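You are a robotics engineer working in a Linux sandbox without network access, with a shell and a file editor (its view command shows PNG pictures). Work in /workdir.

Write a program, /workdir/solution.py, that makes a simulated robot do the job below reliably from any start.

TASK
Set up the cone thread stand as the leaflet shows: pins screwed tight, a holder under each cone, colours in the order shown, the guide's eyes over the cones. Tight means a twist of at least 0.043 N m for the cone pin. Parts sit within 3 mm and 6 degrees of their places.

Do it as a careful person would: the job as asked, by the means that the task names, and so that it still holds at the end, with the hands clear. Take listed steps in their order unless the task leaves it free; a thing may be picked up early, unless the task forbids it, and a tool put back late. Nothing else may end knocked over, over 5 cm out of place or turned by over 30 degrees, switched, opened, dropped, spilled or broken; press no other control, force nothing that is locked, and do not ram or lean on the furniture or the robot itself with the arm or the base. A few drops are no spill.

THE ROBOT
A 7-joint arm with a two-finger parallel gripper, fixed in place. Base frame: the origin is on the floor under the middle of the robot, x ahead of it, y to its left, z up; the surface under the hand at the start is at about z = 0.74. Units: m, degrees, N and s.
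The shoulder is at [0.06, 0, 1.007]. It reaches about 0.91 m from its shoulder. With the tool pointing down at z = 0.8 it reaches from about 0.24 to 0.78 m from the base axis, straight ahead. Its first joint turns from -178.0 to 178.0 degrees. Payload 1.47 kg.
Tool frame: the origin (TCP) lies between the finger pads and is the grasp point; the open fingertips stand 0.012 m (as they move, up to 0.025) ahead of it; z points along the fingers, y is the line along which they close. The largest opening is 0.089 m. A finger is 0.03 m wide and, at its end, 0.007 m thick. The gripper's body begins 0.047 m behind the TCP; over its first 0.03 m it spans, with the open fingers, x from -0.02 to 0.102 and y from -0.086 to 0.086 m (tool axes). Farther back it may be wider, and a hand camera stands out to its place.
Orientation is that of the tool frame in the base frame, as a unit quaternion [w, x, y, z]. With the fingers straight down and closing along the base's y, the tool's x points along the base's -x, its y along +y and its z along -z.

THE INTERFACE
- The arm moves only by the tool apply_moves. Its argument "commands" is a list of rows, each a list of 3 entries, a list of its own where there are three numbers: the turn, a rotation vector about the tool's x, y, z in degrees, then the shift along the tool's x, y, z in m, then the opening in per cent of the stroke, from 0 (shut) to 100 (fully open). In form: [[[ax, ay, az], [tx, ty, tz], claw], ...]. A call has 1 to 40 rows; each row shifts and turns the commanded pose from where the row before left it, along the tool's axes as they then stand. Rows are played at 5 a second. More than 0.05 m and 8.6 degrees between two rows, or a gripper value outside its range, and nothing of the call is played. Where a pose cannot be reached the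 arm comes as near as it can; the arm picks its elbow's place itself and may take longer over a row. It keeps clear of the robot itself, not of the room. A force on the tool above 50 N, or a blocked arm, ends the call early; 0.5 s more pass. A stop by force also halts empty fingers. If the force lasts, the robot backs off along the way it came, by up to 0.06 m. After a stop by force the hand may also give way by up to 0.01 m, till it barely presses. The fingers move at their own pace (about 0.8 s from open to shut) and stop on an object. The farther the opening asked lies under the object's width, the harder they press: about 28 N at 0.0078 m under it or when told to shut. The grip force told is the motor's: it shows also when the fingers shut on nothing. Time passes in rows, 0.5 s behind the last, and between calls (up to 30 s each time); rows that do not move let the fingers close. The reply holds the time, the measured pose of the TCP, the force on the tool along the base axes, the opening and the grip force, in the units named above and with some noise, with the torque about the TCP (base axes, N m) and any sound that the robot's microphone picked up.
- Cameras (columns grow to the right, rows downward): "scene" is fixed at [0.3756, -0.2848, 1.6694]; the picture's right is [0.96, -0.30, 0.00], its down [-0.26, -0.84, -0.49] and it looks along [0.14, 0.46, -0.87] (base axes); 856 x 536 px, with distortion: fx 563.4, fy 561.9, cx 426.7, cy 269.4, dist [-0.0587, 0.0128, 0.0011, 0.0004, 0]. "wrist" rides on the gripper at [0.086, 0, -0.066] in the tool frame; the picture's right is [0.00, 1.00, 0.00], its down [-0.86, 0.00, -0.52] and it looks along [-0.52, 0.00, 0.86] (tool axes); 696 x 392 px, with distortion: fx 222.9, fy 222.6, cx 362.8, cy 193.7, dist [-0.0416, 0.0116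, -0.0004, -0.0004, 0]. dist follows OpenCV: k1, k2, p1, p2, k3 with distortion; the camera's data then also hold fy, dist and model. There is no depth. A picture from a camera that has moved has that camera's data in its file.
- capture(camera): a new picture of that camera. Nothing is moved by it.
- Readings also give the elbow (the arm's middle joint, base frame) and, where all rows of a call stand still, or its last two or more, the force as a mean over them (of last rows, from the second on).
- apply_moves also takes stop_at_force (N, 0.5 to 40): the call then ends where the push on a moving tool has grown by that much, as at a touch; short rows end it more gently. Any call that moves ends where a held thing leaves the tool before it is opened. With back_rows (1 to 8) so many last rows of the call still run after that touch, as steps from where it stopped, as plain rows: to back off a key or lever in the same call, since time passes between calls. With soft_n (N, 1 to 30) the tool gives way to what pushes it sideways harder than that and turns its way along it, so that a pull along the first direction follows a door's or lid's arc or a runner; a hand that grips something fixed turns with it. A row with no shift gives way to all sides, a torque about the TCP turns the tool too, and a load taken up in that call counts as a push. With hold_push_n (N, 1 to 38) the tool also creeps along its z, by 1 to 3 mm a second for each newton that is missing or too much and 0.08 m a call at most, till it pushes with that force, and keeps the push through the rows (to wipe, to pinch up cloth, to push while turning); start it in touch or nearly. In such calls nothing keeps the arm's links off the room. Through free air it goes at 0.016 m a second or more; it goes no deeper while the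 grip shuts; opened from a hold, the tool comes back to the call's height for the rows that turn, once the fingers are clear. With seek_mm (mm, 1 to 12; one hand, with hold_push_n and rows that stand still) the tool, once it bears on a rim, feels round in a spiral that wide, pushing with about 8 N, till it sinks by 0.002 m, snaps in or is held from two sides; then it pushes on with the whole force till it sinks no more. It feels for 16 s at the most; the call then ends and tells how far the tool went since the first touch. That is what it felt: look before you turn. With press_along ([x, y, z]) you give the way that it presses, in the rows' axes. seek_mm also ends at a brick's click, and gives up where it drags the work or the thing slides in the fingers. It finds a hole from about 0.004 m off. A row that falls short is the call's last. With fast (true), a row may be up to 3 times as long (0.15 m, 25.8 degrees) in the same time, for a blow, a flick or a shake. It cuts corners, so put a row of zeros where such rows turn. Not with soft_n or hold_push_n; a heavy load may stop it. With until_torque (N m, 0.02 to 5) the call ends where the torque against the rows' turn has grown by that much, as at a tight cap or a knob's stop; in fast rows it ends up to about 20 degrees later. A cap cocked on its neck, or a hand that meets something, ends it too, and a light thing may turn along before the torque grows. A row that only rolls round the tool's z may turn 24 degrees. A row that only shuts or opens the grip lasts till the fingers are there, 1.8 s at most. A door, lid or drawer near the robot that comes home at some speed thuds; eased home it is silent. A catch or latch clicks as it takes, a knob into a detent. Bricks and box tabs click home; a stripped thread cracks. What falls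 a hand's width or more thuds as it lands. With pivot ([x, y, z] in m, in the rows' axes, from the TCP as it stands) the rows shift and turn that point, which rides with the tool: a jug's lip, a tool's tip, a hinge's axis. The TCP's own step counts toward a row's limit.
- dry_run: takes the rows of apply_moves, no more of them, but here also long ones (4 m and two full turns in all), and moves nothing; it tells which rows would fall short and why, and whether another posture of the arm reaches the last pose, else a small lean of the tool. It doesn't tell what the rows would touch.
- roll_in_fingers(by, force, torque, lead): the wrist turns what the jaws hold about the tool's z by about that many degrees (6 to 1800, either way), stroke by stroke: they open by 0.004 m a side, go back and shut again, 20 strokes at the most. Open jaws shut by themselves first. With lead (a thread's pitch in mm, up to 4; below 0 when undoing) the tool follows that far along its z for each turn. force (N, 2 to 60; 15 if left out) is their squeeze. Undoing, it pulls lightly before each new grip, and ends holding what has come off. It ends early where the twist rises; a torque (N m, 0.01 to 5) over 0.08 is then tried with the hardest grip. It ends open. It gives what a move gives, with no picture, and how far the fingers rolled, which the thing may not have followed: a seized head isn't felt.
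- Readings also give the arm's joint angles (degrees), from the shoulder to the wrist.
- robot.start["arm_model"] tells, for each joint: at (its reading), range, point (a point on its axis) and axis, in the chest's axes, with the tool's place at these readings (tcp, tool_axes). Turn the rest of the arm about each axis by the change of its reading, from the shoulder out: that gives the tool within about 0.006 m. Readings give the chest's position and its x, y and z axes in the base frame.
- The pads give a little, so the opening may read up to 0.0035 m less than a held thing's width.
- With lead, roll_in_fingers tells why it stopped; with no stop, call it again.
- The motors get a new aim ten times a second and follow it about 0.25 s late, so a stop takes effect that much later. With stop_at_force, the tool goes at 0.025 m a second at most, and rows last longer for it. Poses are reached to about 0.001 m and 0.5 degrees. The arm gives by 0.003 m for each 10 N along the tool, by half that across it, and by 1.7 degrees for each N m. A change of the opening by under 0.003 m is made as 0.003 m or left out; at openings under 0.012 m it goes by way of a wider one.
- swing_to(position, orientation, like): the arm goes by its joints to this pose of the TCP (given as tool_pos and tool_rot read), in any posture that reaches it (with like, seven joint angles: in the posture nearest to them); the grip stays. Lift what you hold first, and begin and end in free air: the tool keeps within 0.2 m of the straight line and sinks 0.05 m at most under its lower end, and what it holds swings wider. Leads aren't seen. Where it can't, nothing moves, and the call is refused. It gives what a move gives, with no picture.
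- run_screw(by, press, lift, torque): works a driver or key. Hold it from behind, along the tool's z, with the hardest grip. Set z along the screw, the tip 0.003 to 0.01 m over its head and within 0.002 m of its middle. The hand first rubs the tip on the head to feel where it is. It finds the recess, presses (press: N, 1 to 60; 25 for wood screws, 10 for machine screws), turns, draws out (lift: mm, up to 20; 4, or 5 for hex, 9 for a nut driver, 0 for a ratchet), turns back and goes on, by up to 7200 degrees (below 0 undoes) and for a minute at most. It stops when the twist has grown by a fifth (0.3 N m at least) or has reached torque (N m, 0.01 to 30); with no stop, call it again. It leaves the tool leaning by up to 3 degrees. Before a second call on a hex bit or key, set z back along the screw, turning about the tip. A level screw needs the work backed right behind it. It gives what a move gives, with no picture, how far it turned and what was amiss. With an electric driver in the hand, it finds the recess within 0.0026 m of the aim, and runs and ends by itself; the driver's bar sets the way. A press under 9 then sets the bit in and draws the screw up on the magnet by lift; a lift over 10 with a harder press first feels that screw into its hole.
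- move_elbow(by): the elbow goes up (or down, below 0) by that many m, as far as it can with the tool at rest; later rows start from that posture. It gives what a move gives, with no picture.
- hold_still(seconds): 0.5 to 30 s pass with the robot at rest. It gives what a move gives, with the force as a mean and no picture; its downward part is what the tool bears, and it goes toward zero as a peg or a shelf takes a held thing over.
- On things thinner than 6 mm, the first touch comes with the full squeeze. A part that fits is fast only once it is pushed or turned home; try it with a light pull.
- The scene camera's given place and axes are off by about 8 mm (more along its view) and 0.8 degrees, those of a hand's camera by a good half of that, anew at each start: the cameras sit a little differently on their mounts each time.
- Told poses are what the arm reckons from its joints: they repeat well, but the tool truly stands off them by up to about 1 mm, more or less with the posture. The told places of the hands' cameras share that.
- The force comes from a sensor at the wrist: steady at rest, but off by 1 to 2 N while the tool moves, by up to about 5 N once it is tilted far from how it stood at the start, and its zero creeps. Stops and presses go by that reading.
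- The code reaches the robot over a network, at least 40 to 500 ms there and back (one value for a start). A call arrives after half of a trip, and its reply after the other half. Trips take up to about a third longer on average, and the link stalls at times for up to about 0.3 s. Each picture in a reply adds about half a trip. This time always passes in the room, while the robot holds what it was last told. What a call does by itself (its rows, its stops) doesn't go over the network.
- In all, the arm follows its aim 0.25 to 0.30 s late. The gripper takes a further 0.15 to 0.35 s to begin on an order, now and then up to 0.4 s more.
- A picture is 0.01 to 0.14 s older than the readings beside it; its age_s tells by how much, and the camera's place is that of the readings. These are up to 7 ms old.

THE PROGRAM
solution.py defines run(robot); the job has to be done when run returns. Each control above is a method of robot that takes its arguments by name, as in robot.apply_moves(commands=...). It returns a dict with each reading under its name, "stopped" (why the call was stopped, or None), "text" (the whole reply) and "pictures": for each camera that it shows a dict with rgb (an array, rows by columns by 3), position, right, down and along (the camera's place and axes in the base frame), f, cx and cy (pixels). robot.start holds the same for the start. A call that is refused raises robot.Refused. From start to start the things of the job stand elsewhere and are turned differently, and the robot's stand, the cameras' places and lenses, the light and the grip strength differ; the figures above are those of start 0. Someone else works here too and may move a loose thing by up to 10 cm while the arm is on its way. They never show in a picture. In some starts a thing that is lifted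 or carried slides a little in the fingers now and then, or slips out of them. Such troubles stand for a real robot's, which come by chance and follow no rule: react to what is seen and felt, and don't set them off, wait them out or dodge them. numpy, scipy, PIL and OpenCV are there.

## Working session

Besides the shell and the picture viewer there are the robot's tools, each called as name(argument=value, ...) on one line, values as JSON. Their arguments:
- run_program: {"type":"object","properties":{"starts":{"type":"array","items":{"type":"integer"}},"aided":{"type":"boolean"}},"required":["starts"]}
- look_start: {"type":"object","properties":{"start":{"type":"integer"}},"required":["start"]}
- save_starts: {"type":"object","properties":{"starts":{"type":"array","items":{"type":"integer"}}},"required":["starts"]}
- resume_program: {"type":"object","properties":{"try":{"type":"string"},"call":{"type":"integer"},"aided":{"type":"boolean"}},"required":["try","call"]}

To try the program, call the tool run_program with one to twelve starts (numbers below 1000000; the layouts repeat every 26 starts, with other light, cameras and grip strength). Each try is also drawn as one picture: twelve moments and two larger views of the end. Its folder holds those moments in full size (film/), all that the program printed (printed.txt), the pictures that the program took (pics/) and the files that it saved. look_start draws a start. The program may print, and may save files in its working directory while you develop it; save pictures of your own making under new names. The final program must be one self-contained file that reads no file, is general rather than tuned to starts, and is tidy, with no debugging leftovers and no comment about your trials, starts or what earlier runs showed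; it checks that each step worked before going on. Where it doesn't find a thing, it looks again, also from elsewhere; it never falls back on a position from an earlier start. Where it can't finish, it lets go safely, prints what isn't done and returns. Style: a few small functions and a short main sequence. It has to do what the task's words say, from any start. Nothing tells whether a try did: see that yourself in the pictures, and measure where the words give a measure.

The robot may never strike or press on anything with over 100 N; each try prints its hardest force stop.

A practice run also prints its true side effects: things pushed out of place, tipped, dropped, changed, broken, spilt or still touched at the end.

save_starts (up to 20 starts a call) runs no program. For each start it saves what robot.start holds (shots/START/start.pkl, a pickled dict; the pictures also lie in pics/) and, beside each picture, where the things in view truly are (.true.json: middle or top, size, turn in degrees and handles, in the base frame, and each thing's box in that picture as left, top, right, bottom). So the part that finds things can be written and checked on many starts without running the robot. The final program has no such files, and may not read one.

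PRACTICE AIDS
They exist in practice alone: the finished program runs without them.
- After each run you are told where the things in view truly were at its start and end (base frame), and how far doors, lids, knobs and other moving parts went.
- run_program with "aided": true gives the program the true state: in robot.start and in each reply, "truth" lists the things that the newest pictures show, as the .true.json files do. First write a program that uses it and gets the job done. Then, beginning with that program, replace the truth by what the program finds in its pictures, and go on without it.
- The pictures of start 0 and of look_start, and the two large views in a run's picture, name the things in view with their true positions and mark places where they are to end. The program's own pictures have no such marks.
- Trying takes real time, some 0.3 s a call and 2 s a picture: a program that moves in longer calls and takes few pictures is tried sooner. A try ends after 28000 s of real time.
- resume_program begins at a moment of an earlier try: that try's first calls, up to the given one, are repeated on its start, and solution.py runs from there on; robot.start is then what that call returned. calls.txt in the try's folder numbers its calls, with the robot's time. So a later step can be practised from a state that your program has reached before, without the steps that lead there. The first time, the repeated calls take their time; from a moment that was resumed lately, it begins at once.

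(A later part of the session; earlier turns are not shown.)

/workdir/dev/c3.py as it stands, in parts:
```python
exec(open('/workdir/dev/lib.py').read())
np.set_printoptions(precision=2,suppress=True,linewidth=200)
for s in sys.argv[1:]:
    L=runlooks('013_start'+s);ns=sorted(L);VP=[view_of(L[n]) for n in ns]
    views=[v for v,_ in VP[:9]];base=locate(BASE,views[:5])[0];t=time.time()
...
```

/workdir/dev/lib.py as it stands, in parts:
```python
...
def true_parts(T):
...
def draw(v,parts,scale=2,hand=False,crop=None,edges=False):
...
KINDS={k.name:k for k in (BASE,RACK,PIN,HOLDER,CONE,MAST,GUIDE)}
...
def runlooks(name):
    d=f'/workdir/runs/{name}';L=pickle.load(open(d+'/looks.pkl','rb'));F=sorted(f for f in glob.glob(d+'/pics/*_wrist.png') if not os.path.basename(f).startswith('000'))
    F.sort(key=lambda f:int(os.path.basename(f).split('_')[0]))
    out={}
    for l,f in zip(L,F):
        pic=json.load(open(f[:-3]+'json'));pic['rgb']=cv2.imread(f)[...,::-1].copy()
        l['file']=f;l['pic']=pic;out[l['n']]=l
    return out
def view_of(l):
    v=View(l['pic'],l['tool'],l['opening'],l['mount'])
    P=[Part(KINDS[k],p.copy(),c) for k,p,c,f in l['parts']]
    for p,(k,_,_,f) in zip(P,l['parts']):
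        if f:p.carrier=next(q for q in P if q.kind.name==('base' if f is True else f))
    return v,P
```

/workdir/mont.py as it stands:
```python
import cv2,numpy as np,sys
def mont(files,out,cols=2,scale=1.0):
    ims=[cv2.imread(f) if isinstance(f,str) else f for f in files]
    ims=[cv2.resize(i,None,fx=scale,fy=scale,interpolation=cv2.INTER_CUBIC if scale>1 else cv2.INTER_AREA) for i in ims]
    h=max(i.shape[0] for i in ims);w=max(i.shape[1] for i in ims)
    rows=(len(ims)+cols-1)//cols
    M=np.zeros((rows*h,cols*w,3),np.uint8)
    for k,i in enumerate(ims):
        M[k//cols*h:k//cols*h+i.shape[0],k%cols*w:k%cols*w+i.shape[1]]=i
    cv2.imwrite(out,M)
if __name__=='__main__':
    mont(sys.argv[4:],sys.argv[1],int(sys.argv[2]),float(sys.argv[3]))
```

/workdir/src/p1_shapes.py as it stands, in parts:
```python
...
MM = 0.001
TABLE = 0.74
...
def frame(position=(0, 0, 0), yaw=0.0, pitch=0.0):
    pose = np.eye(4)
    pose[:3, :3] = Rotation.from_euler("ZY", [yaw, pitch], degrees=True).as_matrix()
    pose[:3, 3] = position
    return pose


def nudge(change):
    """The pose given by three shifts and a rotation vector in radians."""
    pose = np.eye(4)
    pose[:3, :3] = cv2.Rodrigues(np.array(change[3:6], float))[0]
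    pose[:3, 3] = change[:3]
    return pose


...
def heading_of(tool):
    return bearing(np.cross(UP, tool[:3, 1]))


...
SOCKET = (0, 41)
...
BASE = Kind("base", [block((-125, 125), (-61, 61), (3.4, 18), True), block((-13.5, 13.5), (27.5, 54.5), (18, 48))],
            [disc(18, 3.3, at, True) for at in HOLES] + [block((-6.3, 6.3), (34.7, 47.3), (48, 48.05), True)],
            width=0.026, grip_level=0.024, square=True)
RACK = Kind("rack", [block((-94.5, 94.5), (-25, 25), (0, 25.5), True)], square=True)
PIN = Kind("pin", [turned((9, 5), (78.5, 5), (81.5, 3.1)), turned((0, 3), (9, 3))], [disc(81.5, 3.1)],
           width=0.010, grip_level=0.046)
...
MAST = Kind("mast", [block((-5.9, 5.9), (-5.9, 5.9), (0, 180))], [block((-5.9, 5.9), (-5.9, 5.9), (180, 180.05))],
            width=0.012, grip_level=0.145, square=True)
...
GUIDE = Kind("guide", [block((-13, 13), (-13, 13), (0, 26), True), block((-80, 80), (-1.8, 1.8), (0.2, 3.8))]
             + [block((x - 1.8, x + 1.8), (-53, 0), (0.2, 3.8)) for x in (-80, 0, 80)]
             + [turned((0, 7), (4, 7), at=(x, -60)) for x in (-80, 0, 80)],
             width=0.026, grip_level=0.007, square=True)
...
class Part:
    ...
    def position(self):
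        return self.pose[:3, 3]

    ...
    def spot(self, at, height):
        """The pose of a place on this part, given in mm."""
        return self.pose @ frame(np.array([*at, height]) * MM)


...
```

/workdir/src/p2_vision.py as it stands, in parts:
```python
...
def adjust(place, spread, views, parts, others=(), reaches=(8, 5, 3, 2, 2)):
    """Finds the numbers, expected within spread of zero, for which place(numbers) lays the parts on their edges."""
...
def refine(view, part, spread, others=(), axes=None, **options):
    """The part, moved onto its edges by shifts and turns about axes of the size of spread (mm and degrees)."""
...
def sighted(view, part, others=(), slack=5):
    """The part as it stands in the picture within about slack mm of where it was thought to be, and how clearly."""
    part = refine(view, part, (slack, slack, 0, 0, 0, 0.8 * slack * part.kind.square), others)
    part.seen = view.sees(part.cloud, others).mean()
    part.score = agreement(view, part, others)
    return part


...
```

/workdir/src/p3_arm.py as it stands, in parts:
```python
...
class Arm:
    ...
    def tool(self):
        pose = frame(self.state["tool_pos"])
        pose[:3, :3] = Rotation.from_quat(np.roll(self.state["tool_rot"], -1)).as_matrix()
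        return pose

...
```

```bash
cd /workdir && cat > dev/c4.py <<'E'
exec(open('/workdir/dev/lib.py').read())
np.set_printoptions(precision=2,suppress=True,linewidth=200)
def calib(views,P,mount,zs,reaches=(4,3,2,2)):
    base=replace(P[0]);start=frame([*base.position[:2],TABLE],base.yaw)
    def place(change):
        base.pose=start@nudge([*change[6:9],0,0,change[9]])
        for v in views: v.mount=mount@nudge(change)
    adjust(place,[6*MM]*3+[.015]*3+[15*MM,15*MM,zs,.03],views,[base],P[1:],reaches=reaches)
    return views[0].mount,base
R={}
for s in sys.argv[1:]:
    L=runlooks('013_start'+s);ns=sorted(L);VP=[view_of(L[n]) for n in ns];P=VP[9][1]
    for tag,zs,use in(('A',1e-3,0),('B',1e-3,1),('C',1e-9,0)):
        m,b=calib([v for v,_ in VP[:9]],P,L[ns[9]]['mount'],zs);dz=(b.position[2]-TABLE)*use
        for v,_ in VP:v.mount=m
        for i in range(11,len(ns)):
            l=L[ns[i]]
            if l['load'] and not L[ns[i-1]]['load']:
                (v0,Q),(v1,_),(v2,Q2)=VP[i-2:i+1];k=KINDS[l['load'][0]]
                q=min([p for p in Q if p.kind is k],key=lambda p:norm(p.position[:2]-v1.tool[:2,3]));o=[p for p in Q if p is not q]
                q=replace(q);q.pose=frame([*q.position[:2],TABLE+dz+.004*(k in(PIN,MAST))],q.yaw)
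                a=sighted(v0,q,o,3);c=sighted(v1,a,o,2);h=replace(c,pose=v2.tool@inv(v1.tool)@c.pose)
                g=refine(v2,h,(1.5,1.5,0,0,0,0),Q2,reaches=(4,3,2,2))
                d=lambda v:frame(yaw=heading_of(v.tool))[:3,0]
                R.setdefault((k.name,tag),[]).append([(c.position-a.position)@d(v1)*1e3,(g.position-h.position)@d(v2)*1e3])
                if k is GUIDE and s=='10':
                    bb=refine(v2,Part(BASE,frame([*b.position[:2],TABLE+dz],b.yaw)),(3,3,3*(tag=='A'),0,0,2),Q2[1:]+[g])
                    for nm,x in(('grasp',h),('hand',g)):print(tag,nm,'aim',(v2.tool[:3,3]+bb.spot(SOCKET,0)[:3,3]-x.position)[:2]*1e3,bb.position*1e3)
for k in sorted(R):print(k,len(R[k]),np.mean(R[k],0),np.std(R[k],0))
E
OMP_NUM_THREADS=1 python3 dev/c4.py 10 2 6 7 1 5 9 4 & cat > dev/a3.py <<'E'
exec(open('/workdir/dev/lib.py').read())
ims=[]
L=runlooks('013_start5')
for n in (22,190):
    v,P=view_of(L[n]);r=[p for p in P if p.kind is RACK][0];T=[p for p in true_parts(L[ns0:=22]['truth']) if p.kind is RACK][0]
    ims.append(draw(v,[T],2)[100:700,200:1300])
cv2.imwrite('tmp/a.png',np.vstack(ims))
E
OMP_NUM_THREADS=1 python3 dev/a3.py; wait
```

```text
A grasp aim [553.99 310.52] [520.28 314.25 739.34]
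A hand aim [554.08 311.02] [520.28 314.25 739.34]
B grasp aim [554.14 310.54] [520.28 314.27 739.41]
B hand aim [554.14 309.01] [520.28 314.27 739.41]
C grasp aim [554.24 310.51] [520.06 314.31 740.  ]
C hand aim [554.2  309.17] [520.06 314.31 740.  ]
('cone', 'A') 6 [-0.54  0.24] [0.18 0.4 ]
('cone', 'B') 6 [-0.79  0.15] [0.24 0.36]
('cone', 'C') 6 [-0.85  0.15] [0.26 0.36]
('guide', 'A') 2 [-0.25 -0.41] [0.03 0.39]
('guide', 'B') 2 [-0.27 -0.53] [0.04 0.33]
('guide', 'C') 2 [-0.27 -0.5 ] [0.01 0.36]
('holder', 'A') 6 [-0.14 -0.05] [0.2  0.27]
('holder', 'B') 6 [-0.36  0.01] [0.22 0.3 ]
('holder', 'C') 6 [-0.38  0.01] [0.22 0.3 ]
('mast', 'A') 2 [0.08 0.41] [0.52 0.34]
('mast', 'B') 2 [0.04 0.36] [0.62 0.26]
('mast', 'C') 2 [0.03 0.35] [0.65 0.25]
('pin', 'A') 16 [ 0.25 -0.02] [0.44 0.33]
('pin', 'B') 16 [-0.45  0.05] [0.31 0.31]
('pin', 'C') 16 [-0.54  0.07] [0.32 0.33]  File "/workdir/dev/a3.py", line 5
    v,P=view_of(L[n]);r=[p for p in P if p.kind is RACK][0];T=[p for p in true_parts(L[ns0:=22]['truth']) if p.kind is RACK][0]
                                                                                       ^^^^^^^
SyntaxError: assignment expression cannot be used in a comprehension iterable expression
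```

View /workdir/tmp/a.png

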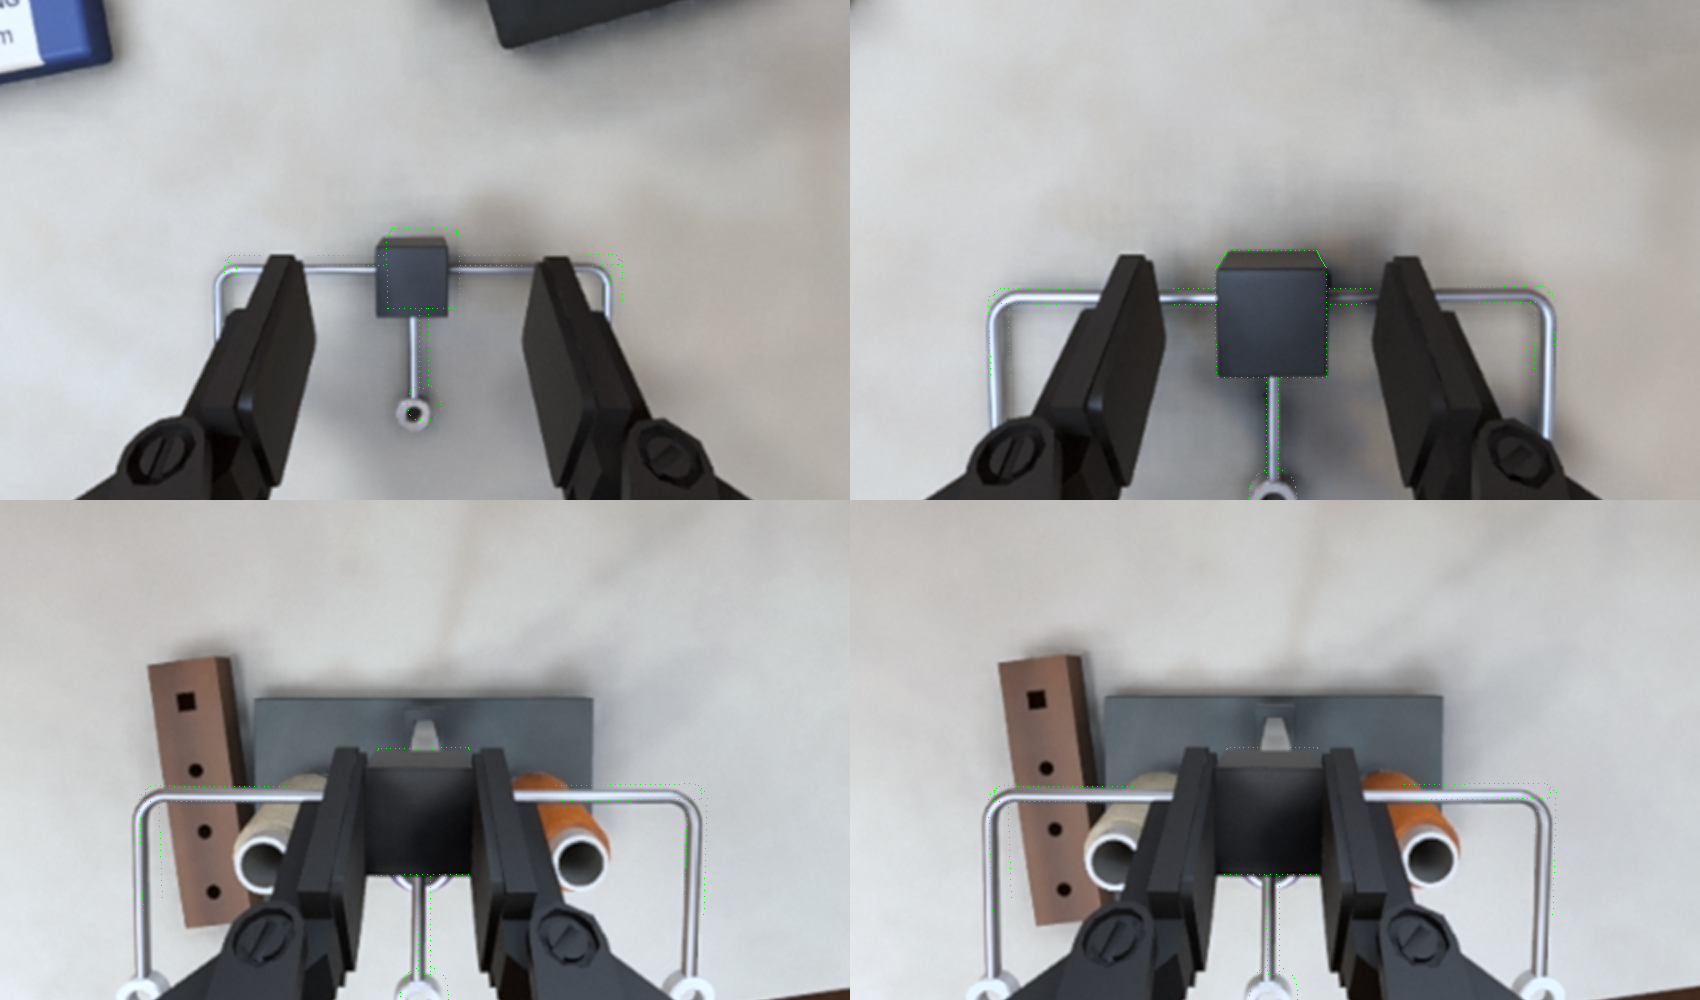

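```bash
cd /workdir && wc -l src/*.py dev/*.py && cat build.sh
```

```text
   222 src/p1_shapes.py
   266 src/p2_vision.py
   173 src/p3_arm.py
   375 src/p4_task.py
     8 dev/a1.py
    11 dev/a2.py
     7 dev/a3.py
    29 dev/c1.py
    30 dev/c2.py
    24 dev/c3.py
    29 dev/c4.py
    34 dev/collect.py
    19 dev/e_peck.py
    18 dev/e_tight.py
    32 dev/ex1.py
    30 dev/ex2.py
    12 dev/ex3.py
    37 dev/ex4.py
    43 dev/ex_lib.py
    37 dev/geo.py
    65 dev/hook.py
    64 dev/lib.py
    49 dev/m1.py
    31 dev/m2.py
    51 dev/m3.py
    17 dev/m4.py
    22 dev/m5.py
    13 dev/p1.py
    14 dev/p2.py
    12 dev/p3.py
    17 dev/r1.py
    11 dev/truth.py
    21 dev/v1.py
    16 dev/v2.py
    33 dev/v3.py
    28 dev/v4.py
     9 dev/v5.py
    16 dev/v6.py
     7 dev/v7.py
    12 dev/v8.py
  1944 total
#!/bin/sh
# build.sh [extra files]: concatenates the sources (and dev extras) into solution.py
cd /workdir && cat src/p1_shapes.py src/p2_vision.py src/p3_arm.py src/p4_task.py "$@" > solution.py && python3 -m py_compile solution.py && wc -l solution.py
```

```bash
cd /workdir && cat src/p1_shapes.py src/p2_vision.py
```

```text
"""Sets up the cone thread stand in the leaflet's order: pins, holders, cones, mast, guide.

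Parts are found by fitting their outlines to the hand camera's pictures, and seated by touch.
Poses are 4x4 matrices in the base frame; shapes are written in mm, all else in m and degrees.
"""
from dataclasses import dataclass, field, replace
from functools import lru_cache
from itertools import groupby, product

import cv2
import numpy as np
from numpy.linalg import inv, norm
from scipy.spatial import ConvexHull
from scipy.spatial.transform import Rotation

MM = 0.001
TABLE = 0.74
UP = np.array([0.0, 0.0, 1.0])


class Trouble(Exception):
    """A step did not work out."""


# ---------------------------------------------------------------- poses

def frame(position=(0, 0, 0), yaw=0.0, pitch=0.0):
    pose = np.eye(4)
    pose[:3, :3] = Rotation.from_euler("ZY", [yaw, pitch], degrees=True).as_matrix()
    pose[:3, 3] = position
    return pose


def nudge(change):
    """The pose given by three shifts and a rotation vector in radians."""
    pose = np.eye(4)
    pose[:3, :3] = cv2.Rodrigues(np.array(change[3:6], float))[0]
    pose[:3, 3] = change[:3]
    return pose


def apply(pose, points):
    return np.asarray(points) @ pose[:3, :3].T + pose[:3, 3]


def shifted(pose, by):
    return frame(by) @ pose


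def bearing(vector):
    return np.degrees(np.arctan2(vector[1], vector[0]))


def wrap(angle):
    return (angle + 180) % 360 - 180


def unit(vectors):
    return vectors / (norm(vectors, axis=-1, keepdims=True) + 1e-12)


def close(a, b, distance, angle):
    return norm(a[:3, 3] - b[:3, 3]) < distance and np.trace(a[:3, :3].T @ b[:3, :3]) > 1 + 2 * np.cos(np.radians(angle))


def hand(position, heading, tilt=0.0):
    """A tool pose with a level closing line: the camera lies towards heading, the fingers lean that way by tilt."""
    return frame(position, heading, -tilt) @ np.diag([1.0, -1, -1, 1])


def heading_of(tool):
    return bearing(np.cross(UP, tool[:3, 1]))


def tilt_of(tool):
    return np.degrees(np.arctan2(tool[2, 0], -tool[2, 2]))


# ---------------------------------------------------------------- shapes

def along_edges(edges, step):
    """Points about step apart on the edges, and the index of the edge that each lies on."""
    ends = np.cumsum(norm(edges[:, 1] - edges[:, 0], axis=1))
    at = np.arange(step / 2, ends[-1], step)
    index = np.searchsorted(ends, at)
    back = (ends[index] - at)[:, None] * unit(edges[index, 1] - edges[index, 0])
    return edges[index, 1] - back, index


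class Solid:
    """A convex piece of a shape. A dark one is darker than what lies round it."""

    def __init__(self, corners, dark=False):
        self.corners, self.dark = np.array(corners, float) * MM, dark
        hull = ConvexHull(self.corners)
        self.planes = hull.equations
        self.faces = np.array([(a, b) for a, near in enumerate(hull.neighbors) for b in near if a < b])
        self.edges = self.corners[[np.intersect1d(*hull.simplices[pair]) for pair in self.faces]]

    def heights(self, points):
        return points @ self.planes[:, :3].T + self.planes[:, 3]

    def outline(self, eye, step):
        """Points on the silhouette seen from eye, with their directions along it and outwards."""
        facing = self.heights(eye)[self.faces] > 0
        edges = self.edges[facing[:, 0] != facing[:, 1]]
        points, index = along_edges(edges, min(step, np.ptp(self.corners, axis=0).max() / 4))
        return points, unit(edges[index, 1] - edges[index, 0]), unit(points - self.corners.mean(0))

    def hides(self, eye, points, margin=0.0):
        """Whether the piece, grown by margin, lies between eye and each point."""
        near, far = self.heights(eye) - margin, self.heights(points) - margin
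        cut = near / (near - far + 1e-15)
        enters, leaves = np.where(far < near, cut, 0).max(1), np.where(far > near, cut, 1).min(1)
        return np.maximum(enters, 0) < np.minimum(leaves, 1)


def turned(*rings, at=(0, 0), dark=False):
    """A round solid from (height, radius) pairs."""
    angles = np.radians(np.arange(0, 360, 12))
    return Solid([(at[0] + r * np.cos(a), at[1] + r * np.sin(a), z) for z, r in rings for a in angles], dark)


def boxy(*levels, dark=False):
    """A square-edged solid from (height, x range, y range) levels."""
    return Solid([(x, y, z) for z, xs, ys in levels for x in xs for y in ys], dark)


def block(xs, ys, zs, dark=False):
    return boxy(*[(z, xs, ys) for z in zs], dark=dark)


def disc(z, radius, at=(0, 0), dark=False):
    return turned((z, radius), (z + 0.05, radius), at=at, dark=dark)


@dataclass(eq=False)
class Kind:
    """A kind of part, with its origin under its middle."""
    name: str
    solids: list
    marks: list = field(default_factory=list)       # its upper faces and the openings in them
    width: float = 0.0                              # where the fingers take it
    grip_level: float = 0.0                         # how far down on it the fingers reach
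    square: bool = False

    def __post_init__(self):
        points = np.vstack([along_edges(solid.edges, 3 * MM)[0] for solid in self.solids])
        self.cloud = points[np.unique(np.round(points / (8 * MM)), axis=0, return_index=True)[1]]
        self.height = max(solid.corners[:, 2].max() for solid in self.solids)


HOLES = [(-80, -19), (0, -19), (80, -19)]           # on the base, left to right with the socket behind
SOCKET = (0, 41)
RACK_PINS = [(-70, 0), (-25, 0), (20, 0)]
RACK_MAST = (70, 0)

BASE = Kind("base", [block((-125, 125), (-61, 61), (3.4, 18), True), block((-13.5, 13.5), (27.5, 54.5), (18, 48))],
            [disc(18, 3.3, at, True) for at in HOLES] + [block((-6.3, 6.3), (34.7, 47.3), (48, 48.05), True)],
            width=0.026, grip_level=0.024, square=True)
RACK = Kind("rack", [block((-94.5, 94.5), (-25, 25), (0, 25.5), True)], square=True)
PIN = Kind("pin", [turned((9, 5), (78.5, 5), (81.5, 3.1)), turned((0, 3), (9, 3))], [disc(81.5, 3.1)],
           width=0.010, grip_level=0.046)
HOLDER = Kind("holder", [turned((4, 20.4), (34.2, 15.2)), turned((0, 26), (4, 26))],
              [disc(34.2, 5.1, dark=True), disc(34.2, 15.2)], width=0.039, grip_level=0.011)
CONE = Kind("cone", [turned((5, 25), (10, 28), (86.5, 20.6), (91, 16)), turned((0, 23), (99.5, 14.8))],
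            [disc(99.5, 11.9, dark=True)], width=0.043, grip_level=0.070)
MAST = Kind("mast", [block((-5.9, 5.9), (-5.9, 5.9), (0, 180))], [block((-5.9, 5.9), (-5.9, 5.9), (180, 180.05))],
            width=0.012, grip_level=0.145, square=True)
FULL_RACK = Kind("rack", RACK.solids + [turned((25, 5), (82.5, 5), (85.5, 3.1), at=at) for at in RACK_PINS]
                 + [block((64.1, 75.9), (-5.9, 5.9), (25, 184))], square=True)
GUIDE = Kind("guide", [block((-13, 13), (-13, 13), (0, 26), True), block((-80, 80), (-1.8, 1.8), (0.2, 3.8))]
             + [block((x - 1.8, x + 1.8), (-53, 0), (0.2, 3.8)) for x in (-80, 0, 80)]
             + [turned((0, 7), (4, 7), at=(x, -60)) for x in (-80, 0, 80)],
             width=0.026, grip_level=0.007, square=True)


@dataclass(eq=False)
class Part:
    kind: Kind
    pose: np.ndarray
    colour: str = ""
    carrier: object = None                          # the rack or the base, if the part stands in one
    seen: float = 0.0                               # the share of it that was in view
    score: float = 0.0                              # how well it matched there

    @property
    def position(self):
        return self.pose[:3, 3]

    @property
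    def yaw(self):
        return bearing(self.pose[:3, 0])

    @property
    def cloud(self):
        return apply(self.pose, self.kind.cloud)

    def spot(self, at, height):
        """The pose of a place on this part, given in mm."""
        return self.pose @ frame(np.array([*at, height]) * MM)


def finger_reach(opening):
    """How far the fingertips stand ahead of the TCP."""
    return 0.055 * np.sqrt(1 - (opening / 0.11 - 0.148) ** 2) - 0.0295


@lru_cache(maxsize=None)
def hand_solids(opening_mm):
    """The gripper and its camera in the tool frame; the camera's own pieces come last."""
    half, tip = opening_mm / 2, finger_reach(opening_mm * MM) / MM
    solids = [boxy((-47, (-20, 20), (-50, 50)), (-100, (-31, 31), (-57, 57)), (-150, (-40, 40), (-48, 48)),
                   (-250, (-42, 42), (-42, 42))), block((-57, -28), (-22, 22), (-128, -76))]
    for side in (-1, 1):
        y = side * (half + np.array([0, 7, 13, 24]))
        knuckle = side * np.array([35, 62 + 0.27 * opening_mm])
        solids += [boxy((tip, (-15, 15), y[:2]), (tip - 20, (-15, 15), y[[0, 2]]), (tip - 52, (-15, 15), y[[0, 2]])),
                   boxy((tip - 36, (-13, 13), y[[1, 3]]), (tip - 55, (-13, 13), y[[0, 3]]),
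                        (-62, (-13, 13), knuckle), (-90, (-13, 13), knuckle))]
    return solids + [boxy((-92, (72, 104), (-18, 18)), (-54, (72, 104), (-18, 18))),
                     boxy((-125, (25, 45), (-6, 6)), (-80, (72, 90), (-6, 6)))]


# ---------------------------------------------------------------- pictures

COLOURS = ["cream", "purple", "orange"]             # the leaflet's order
TONES = {           # ranges of lightness (the table's is 1), of red over blue, and of both over green
    "teal": [(0.22, 0.72), (-0.5, -0.08), (-0.14, 0.02)],
    "brown": [(0.25, 0.72), (0.1, 0.7), (0.02, 0.16)],
    "grey": [(0.55, 1.2), (-0.35, -0.03), (-0.04, 0.07)],
    "slate": [(0.1, 0.62), (-0.45, 0.08), (-0.05, 0.08)],
    "dark": [(0, 0.55), (-2, 2), (-2, 2)],
    "cream": [(0.45, 1.15), (0.11, 0.5), (-0.1, 0.025)],
    "purple": [(0.1, 0.7), (-0.8, -0.05), (0.25, 0.9)],
    "orange": [(0.15, 0.8), (0.85, 1.9), (0.0, 0.35)],
}


def tone_maps(rgb):
    red, green, blue = np.moveaxis(cv2.GaussianBlur(rgb, None, 0.6), 2, 0)
    light = (red + green + blue) / 3
    traits = light, (red - blue) / (light + 0.05), ((red + blue) / 2 - green) / (light + 0.05)
    maps = {tone: np.all([(low <= trait) & (trait <= high) for trait, (low, high) in zip(traits, ranges)], axis=0)
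            for tone, ranges in TONES.items()}
    maps["thread"] = np.any([maps[colour] for colour in COLOURS], axis=0)
    maps["edge"] = cv2.morphologyEx(light, cv2.MORPH_GRADIENT, np.ones((5, 5))) > 0.1
    return {**maps, **{"not " + tone: ~found for tone, found in maps.items()}}


class View:
    """A picture of the hand camera; mount corrects the camera's told place."""

    def __init__(self, picture, tool, opening, mount):
        self.tool, self.opening, self.mount = tool, opening, mount
        self.told = frame(picture["position"])
        self.told[:3, :3] = Rotation.from_matrix(np.c_[picture["right"], picture["down"], picture["along"]]).as_matrix()
        self.focal, self.centre = np.array([picture["f"], picture["fy"]]), np.array([picture["cx"], picture["cy"]])
        self.dist = picture["dist"]
        rgb = picture["rgb"].astype(np.float32)
        light = rgb.min(2)
        self.rgb = rgb / np.median(rgb[light > 0.7 * np.percentile(light, 97)], axis=0)
        self.tones = {tone: np.pad(found, 1) for tone, found in tone_maps(self.rgb).items()}

    @property
    def pose(self):
        return self.told @ self.mount

    @property
    def eye(self):
        return self.pose[:3, 3]

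    def project(self, points):
        local = apply(inv(self.pose), points)
        x, y = np.moveaxis(local[..., :2] / np.maximum(local[..., 2:], 1e-3), -1, 0)
        k1, k2, p1, p2, k3 = self.dist
        r = np.minimum(x * x + y * y, 9)
        return np.stack([x * k + 2 * p1 * x * y + p2 * (r + 2 * x * x),
                         y * k + 2 * p2 * x * y + p1 * (r + 2 * y * y)], -1) * self.focal + self.centre

    def sample(self, pixels, image=None):
        image = self.rgb if image is None else image
        return cv2.remap(image, pixels.astype(np.float32), None, cv2.INTER_CUBIC, borderMode=cv2.BORDER_REPLICATE)

    def shares(self, tone, points, places, yaw):
        """For each place, the share of the points (mm from it, turned by yaw) that show the tone."""
        found = self.tones[tone]
        pixels = self.project(places[:, None] + apply(frame(yaw=yaw), points) * MM) + 1.5
        columns, rows = np.moveaxis(np.clip(pixels, 0, np.array(found.shape[::-1]) - 1).astype(int), -1, 0)
        return found[rows, columns].mean(1)

    def sees(self, points, parts=(), margin=1.5 * MM):
        """Whether each point is in the picture, and hidden neither by the hand nor by the parts."""
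        pixels = self.project(points)
        seen = ((pixels > 3) & (pixels < np.array(self.rgb.shape[1::-1]) - 4)).all(1)
        screens = [(self.tool, hand_solids(round(self.opening / MM))[:-2])]
        for pose, solids in screens + [(part.pose, part.kind.solids) for part in parts]:
            eye, local = apply(inv(pose), self.eye), apply(inv(pose), points)
            for solid in solids:
                seen[seen] = ~solid.hides(eye, local[seen], margin)
        return seen


# ---------------------------------------------------------------- fitting outlines

def outline(view, part, others):
    """The part's visible outline: points and directions on the part, normals in the picture, and which are dark."""
    kind, eye, found = part.kind, apply(inv(part.pose), view.eye), []
    for solid in kind.solids + kind.marks:
        points, along, outward = solid.outline(eye, 2.5 * norm(eye - solid.corners.mean(0)) / view.focal[0])
        free = np.ones(len(points), bool)
        for other in kind.solids:
            if other is not solid:
                free &= ~other.hides(eye, points, -0.2 * MM)
        found.append(np.c_[points, along, outward, np.full(len(points), solid.dark)][free])
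    found = np.vstack(found)
    found = found[view.sees(apply(part.pose, found[:, :3]), others)]
    pixels, ahead, beside = (view.project(apply(part.pose, found[:, :3] + 0.1 * MM * way))
                             for way in (0, found[:, 3:6], found[:, 6:9]))
    normals = unit((ahead - pixels)[:, ::-1] * [1, -1])
    normals *= np.sign(((beside - pixels) * normals).sum(1))[:, None]
    return found[:, :3], pixels, normals, found[:, 9] > 0


def match_edges(view, part, others, reach):
    """For each visible outline point, the clearest edge within reach pixels across it, and its contrast."""
    points, pixels, normals, dark = outline(view, part, others)
    if not len(points):
        return points, pixels, normals, np.zeros(0), dark
    steps = np.arange(-reach - 1, reach + 1.1, 0.5)
    profile = view.sample(pixels[:, None] + steps[:, None] * normals[:, None])
    rise = (profile[:, 2:] - profile[:, :-2]) / np.sqrt(0.1 + profile.mean((1, 2), keepdims=True))
    slope = np.where(dark[:, None], rise.mean(2), norm(rise, axis=2) / np.sqrt(3))
    before, at, after = slope[:, :-2], slope[:, 1:-1], slope[:, 2:]
    peaks = np.where((at >= before) & (at > after), at, 0)
    best = np.arange(len(points)), (peaks / (1 + (steps[2:-2] / reach) ** 2)).argmax(1)
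    offset = steps[2:-2][best[1]] + np.clip(0.25 * (before - after) / (before - 2 * at + after - 1e-9), -0.3, 0.3)[best]
    return points, pixels + offset[:, None] * normals, normals, peaks[best], dark


def misfit(view, pose, edges):
    points, pixels, normals = edges[:3]
    return ((view.project(apply(pose, points)) - pixels) * normals).sum(1)


def agreement(view, part, others=()):
    """The share of the part's visible outline that lies on an edge running its way."""
    _, pixels, normals, contrast, dark = edges = match_edges(view, part, others, 3)
    if not len(pixels):
        return 0.0
    ways = np.stack([normals, -normals, normals[:, ::-1] * [1, -1], normals[:, ::-1] * [-1, 1]], 1)
    tones = view.sample(pixels[:, None] + 0.7 * ways)
    across, along = norm(tones[:, ::2] - tones[:, 1::2], axis=2).T
    on_edge = (abs(misfit(view, part.pose, edges)) < 1.2) & (contrast > 0.03) & (along < 0.45 * across)
    shares = [on_edge[group].sum() / (group.sum() + 2) for group in (dark, ~dark) if group.sum() > 3]
    return np.prod(shares) ** (1 / len(shares)) if shares else 0.0


def adjust(place, spread, views, parts, others=(), reaches=(8, 5, 3, 2, 2)):
    """Finds the numbers, expected within spread of zero, for which place(numbers) lays the parts on their edges."""
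    numbers, spread = np.zeros(len(spread)), np.array(spread)
    for reach in reaches:
        place(numbers * spread)
        matches = [(view, part, match_edges(view, part, [p for p in (*parts, *others) if p is not part], reach))
                   for view in views for part in parts]
        trust = np.minimum(np.concatenate([edges[3] for *_, edges in matches]) / 0.08, 1) ** 2

        def misfits(trial):
            place(trial * spread)
            return np.concatenate([misfit(view, part.pose, edges) for view, part, edges in matches])

        now = misfits(numbers)
        slopes = np.transpose([(misfits(numbers + 0.01 * way) - now) / 0.01 for way in np.eye(len(spread))])
        step = np.zeros(len(spread))
        for tolerance in np.geomspace(reach, reach / 5, 6):
            weighted = slopes.T * trust / (1 + ((now + slopes @ step) / tolerance) ** 2)
            step = -np.linalg.solve(weighted @ slopes + np.eye(len(spread)), weighted @ now + numbers)
        numbers += step
    place(numbers * spread)
    return numbers * spread


def refine(view, part, spread, others=(), axes=None, **options):
    """The part, moved onto its edges by shifts and turns about axes of the size of spread (mm and degrees)."""
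    part, start = replace(part), part.pose
    axes = frame(part.position) if axes is None else axes

    def place(change):
        part.pose = axes @ nudge(change) @ inv(axes) @ start

    adjust(place, np.r_[np.multiply(spread[:3], MM), np.radians(spread[3:])], [view], [part], others, **options)
    return part


# ---------------------------------------------------------------- finding parts

def ring(radius, z, count=12):
    return [(radius * np.cos(a), radius * np.sin(a), z) for a in np.arange(count) * 2 * np.pi / count]


def border(x, y, z):
    return [(u * x, v * y, z) for u in (-1, -0.5, 0, 0.5, 1) for v in (-1, 0, 1) if max(abs(u), abs(v)) == 1]


CLEAR = 0.38                                        # the agreement above which a part counts as seen
WIRES = [(x, y, 3) for x in (-80, 0, 80) for y in (-60, -35)] + [(x, 0, 3) for x in (-75, -45, 45, 75)]
LOOKS = {           # steps of place (mm) and yaw; then tones, the points that should show them, and what share must
    BASE: (6, 6, [("teal", [(0, 0, 18), (30, 0, 18), (-30, 0, 18)], 0.6), ("teal", border(115, 51, 18), 0.7),
                  ("not teal", border(140, 77, 10), 0.7)]),
    FULL_RACK: (5, 6, [("brown", border(45, 16, 25), 0.5), ("brown", border(86, 16, 25), 0.6),
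                       ("not brown", border(112, 45, 12), 0.7), ("not dark", border(112, 45, 12), 0.5)]),
    HOLDER: (2.5, 360, [("dark", [(0, 0, 34)], 1), ("grey", ring(10.5, 34), 0.8), ("dark", ring(2, 34, 4), 0.5)]),
    CONE: (3, 360, [("thread", ring(23, 14, 6), 0.3), ("not thread", ring(7, 99), 0.7), ("edge", ring(12, 99), 0.7),
                    ("dark", ring(6, 99), 0), ("thread", ring(23, 14), 0.3), ("not thread", ring(45, 10), 0.4)]),
    GUIDE: (3, 3, [("slate", ring(8, 26, 6), 0.8), ("not dark", ring(36, 10), 0.6), ("edge", WIRES, 0.7),
                   ("not edge", [(x, y, 0) for x in (-40, 40) for y in (-30, -60, 25)], 0.5)]),
}


def guesses(view, kind):
    """Poses on the table, likeliest first, at which the picture has the kind's tones."""
    step, turn, probes = LOOKS[kind]
    side = np.arange(-0.5, 0.5, step * MM)
    places = np.stack(np.meshgrid(side + view.eye[0], side + view.eye[1], TABLE), -1).reshape(-1, 3)
    places = places[view.shares(*probes[0][:2], places, 0) >= probes[0][2]]
    found = []
    for yaw in range(0, 360, turn):
        left, score = places, np.zeros(len(places))
        for tone, points, needed in probes[1:]:
            share = view.shares(tone, points, left, yaw)
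            left, score = left[share >= needed], (score + share)[share >= needed]
        found += [(-s, *place, yaw) for s, place in zip(score, left)]
    found = np.array(sorted(found)).reshape(-1, 5)
    poses = []
    while len(found) and len(poses) < 8:
        near = (norm(found[:, 1:3] - found[0, 1:3], axis=1) < 0.02) & (abs(wrap(found[:, 4] - found[0, 4])) < 30)
        best = found[near & (found[:, 0] == found[0, 0])]
        poses.append(frame(best[:, 1:4].mean(0), found[0, 4] + wrap(best[:, 4] - found[0, 4]).mean()))
        found = found[~near]
    return poses


def sighted(view, part, others=(), slack=5):
    """The part as it stands in the picture within about slack mm of where it was thought to be, and how clearly."""
    part = refine(view, part, (slack, slack, 0, 0, 0, 0.8 * slack * part.kind.square), others)
    part.seen = view.sees(part.cloud, others).mean()
    part.score = agreement(view, part, others)
    return part


def locate(kind, views, others=()):
    """The parts of this kind that stand on the table, the clearest first."""
    found = [sighted(view, Part(kind, pose), slack=8) for view in views for pose in guesses(view, kind)]
    found = sorted((part for part in found if part.score > CLEAR), key=lambda part: -part.score * part.seen)
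    backed = []
    for part in distinct(found, 0.008, 8)[:10]:
        again = [sighted(view, part, others) for view in views]
        backing = [(other.score - CLEAR) * other.seen for other in again]
        best = again[np.argmax(backing)]
        best.score = max(backing) + sum(backing)
        if kind is CONE:
            best.colour = max(COLOURS, key=lambda tone: sum(
                view.shares(tone, ring(23, 14) + ring(20, 50), best.position[None], 0) for view in views))
        backed += [best] * int(best.score > 0.05)
    return distinct(sorted(backed, key=lambda part: -part.score), 0.04, 360)


def distinct(parts, apart, turn):
    """The parts without those that lie within apart (m) and turn (degrees) of an earlier one."""
    kept = []
    for part in parts:
        if all(norm(part.position - other.position) > apart or abs(wrap(part.yaw - other.yaw)) > turn for other in kept):
            kept.append(part)
    return kept


def calibrate(views, base, others, reaches):
    """The correction of the camera's told place with which the base lies on its edges in all pictures."""
    start, mount = base.pose, views[-1].mount

    def place(change):
        base.pose = start @ nudge([*change[6:8], 0, 0, 0, change[8]])
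        for view in views:
            view.mount = mount @ nudge(change)

    adjust(place, [6 * MM] * 3 + [0.015] * 3 + [15 * MM, 15 * MM, 0.03], views, [base], others, reaches)
    return views[-1].mount
```

```bash
cd /workdir && cat src/p3_arm.py
```

```text
# ---------------------------------------------------------------- reach and clearance

SHOULDER = np.array([0.06, 0.0, 1.007])
UPPER_ARM, FOREARM, WRIST_OFFSET, HAND_LENGTH = 0.2977, 0.3512, 0.076, 0.247
FOREARM_KINK = np.radians(12.75)
STROKE = 0.089
PAD = 0.010                                         # from the fingertips to the middle of the grip
PITCH = 0.001                                       # of the pins' thread
CLUTTER = TABLE + 0.085                             # how high other things may stand round the parts
CRUISE = TABLE + 0.13                               # everything that moves stays above the standing cones


def azimuth(position):
    return bearing(position - SHOULDER)


def posture(tool):
    """For the arm with its elbow up: spare reach, elbow, wrist and the last joint's turn in degrees."""
    axis = tool[:3, 2]
    neck = tool[:3, 3] - HAND_LENGTH * axis
    forearm = inward = SHOULDER - neck
    for _ in range(4):
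        side = unit(forearm - (forearm @ axis) * axis)
        side *= np.sign(side @ inward)
        wrist = neck + WRIST_OFFSET * side
        span, line = norm(wrist - SHOULDER), unit(wrist - SHOULDER)
        above = unit(UP - line[2] * line)
        bend = np.arccos(min(1.0, (FOREARM ** 2 + span ** 2 - UPPER_ARM ** 2) / (2 * FOREARM * span)))
        forearm = np.cos(bend + FOREARM_KINK) * line - np.sin(bend + FOREARM_KINK) * above
    elbow = wrist - FOREARM * (np.cos(bend) * line - np.sin(bend) * above)
    return UPPER_ARM + FOREARM - span, elbow, wrist, bearing(-side @ tool[:3, :2])


def spare_reach(tool):
    spare, _, wrist, roll = posture(tool)
    return min(spare, norm((wrist - SHOULDER)[:2]) - 0.15) if abs(roll) < 155 else -1.0


def within_reach(tool):
    """The pose, drawn towards the robot as far as is needed."""
    inward = unit((SHOULDER - tool[:3, 3]) * [1, 1, 0])
    for _ in range(8):
        tool = shifted(tool, inward * max(0.0, 0.015 - posture(tool)[0]))
    return tool


def link_gap(points, a, b):
    share = np.clip((points - a) @ (b - a) / norm(b - a) ** 2, 0, 1)
    return norm(points - a - share[:, None] * (b - a), axis=1).min()


def clearance(tool, opening, cloud, load=None):
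    """The least gap from hand, arm and load (a part posed in the tool frame) to the points of cloud."""
    _, elbow, wrist, _ = posture(tool)
    neck = tool[:3, 3] - HAND_LENGTH * tool[:3, 2]
    gaps = [0.1, link_gap(cloud, neck, wrist) - 0.06, link_gap(cloud, wrist, elbow) - 0.075, wrist[2] - TABLE - 0.06]
    local = apply(inv(tool), cloud)
    local = local[norm(local, axis=1) < 0.3]
    solids = hand_solids(round(opening / MM))
    gaps += [apply(tool, solids[0].corners)[:, 2].min() - TABLE, apply(tool, solids[-2].corners)[:, 2].min() - CLUTTER]
    if len(local):
        gaps += [solid.heights(local).max(1).min() for solid in solids]
        if load:
            gaps += [solid.heights(apply(inv(load.pose), local)).max(1).min() for solid in load.kind.solids]
    return min(gaps)


def lowest_point(tool, opening, load=None):
    points = [solid.corners for solid in hand_solids(round(opening / MM))]
    if load:
        points.append(load.cloud)
    return apply(tool, np.vstack(points))[:, 2].min()


def arc(start, goal):
    """Poses a row apart from start to goal, round the shoulder and within the last joint's range."""
    def polar(tool):
        around = azimuth(tool[:3, 3])
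        return np.array([around, norm(tool[:2, 3] - SHOULDER[:2]), tool[2, 3],
                         wrap(heading_of(tool) - around), tilt_of(tool)])
    a, b = polar(start), polar(goal)
    d = b - a
    length = norm([np.radians(d[0]) * max(a[1], b[1]), d[1], d[2]])
    count = int(max(length / 0.04, np.hypot(d[0] + d[3], d[4]) / 7.5)) + 1
    poses = []
    for around, radius, z, turn, tilt in np.linspace(a, b, count + 1)[1:]:
        x, y = SHOULDER[:2] + radius * frame(yaw=around)[:2, 0]
        poses.append(hand([x, y, z], around + turn, tilt))
    return poses


def route(start, goal, opening, cloud, load=None):
    """The lowest way from start to goal that passes clear over everything."""
    for level in np.arange(CRUISE, TABLE + 0.27, 0.02):
        tops = [within_reach(shifted(end, UP * max(0.0, level - lowest_point(end, opening, load))))
                for end in (start, goal)]
        across = [within_reach(pose) for pose in arc(*tops)]
        if min(clearance(pose, opening, cloud, load) for pose in [tops[0]] + across) > 0.03:
            break
    return arc(start, tops[0]) + across + arc(tops[1], goal)


# ---------------------------------------------------------------- the arm

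class Arm:
    """The robot, moved by absolute poses."""

    def __init__(self, robot):
        self.robot, self.state, self.claw = robot, robot.start, 100.0

    @property
    def tool(self):
        pose = frame(self.state["tool_pos"])
        pose[:3, :3] = Rotation.from_quat(np.roll(self.state["tool_rot"], -1)).as_matrix()
        return pose

    @property
    def opening(self):
        return self.state["grip_width"]

    def still(self, count=1):
        return [[[0, 0, 0], [0, 0, 0], self.claw]] * count

    def play(self, rows, **options):
        """Plays the rows; returns why they were stopped, if so."""
        for first in range(0, len(rows), 40):
            self.state = self.robot.apply_moves(commands=rows[first:first + 40], **options)
            if self.state["stopped"]:
                return self.state["stopped"]
        return None

    def follow(self, poses, step=0.045, **options):
        """Goes through the poses and comes to rest; returns why it was stopped, if so."""
        rows, aim = [], self.tool
        for pose in poses:
            turn = Rotation.from_matrix(aim[:3, :3].T @ pose[:3, :3]).as_rotvec()
            shift = pose[:3, 3] - aim[:3, 3]
            count = int(max(norm(shift) / step, np.degrees(norm(turn)) / 8.4)) + 1
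            for _ in range(count):
                change = np.r_[shift @ aim[:3, :3], turn] / count
                rows.append([np.degrees(change[3:]).tolist(), change[:3].tolist(), self.claw])
                aim = aim @ nudge(change)
        return self.play(rows + self.still(2), **options)

    def wind(self, angle, tilt):
        """Turns clockwise about the plumb line through the pads, following the pins' thread."""
        count = int(np.ceil(abs(angle) / (8 if tilt else 20)))
        down, pads = -UP @ hand((0, 0, 0), 0, tilt)[:3, :3], UP * (finger_reach(PIN.width) - PAD)
        turn = np.round(down * angle / count, 6)
        shift = pads - Rotation.from_rotvec(turn, degrees=True).apply(pads) + turn / 360 * PITCH
        self.play([[turn.tolist(), shift.tolist(), self.claw]] * count + self.still(2))

    def twist(self, about):
        """The torque against a clockwise turn about the plumb line through a point."""
        return self.state["moment"][2] - np.cross(about - self.tool[:3, 3], self.state["ft_force"])[2]

    def grip(self, opening):
        self.claw = 100 * opening / STROKE
        self.play(self.still())

    def raise_elbow(self):
        if norm(self.state["elbow"] - posture(self.tool)[1]) > 0.04:
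            self.state = self.robot.move_elbow(by=0.1)

    def swing(self, tool):
        """Goes to the pose by the joints, into the posture with the elbow up."""
        around = azimuth(tool[:3, 3])
        like = [around, 10, 0, 100, 0, 75, -wrap(heading_of(tool) - around)]
        turn = np.roll(Rotation.from_matrix(tool[:3, :3]).as_quat(), 1)
        self.state = self.robot.swing_to(position=tool[:3, 3].tolist(), orientation=turn.tolist(), like=like)
        self.play(self.still(2))
```

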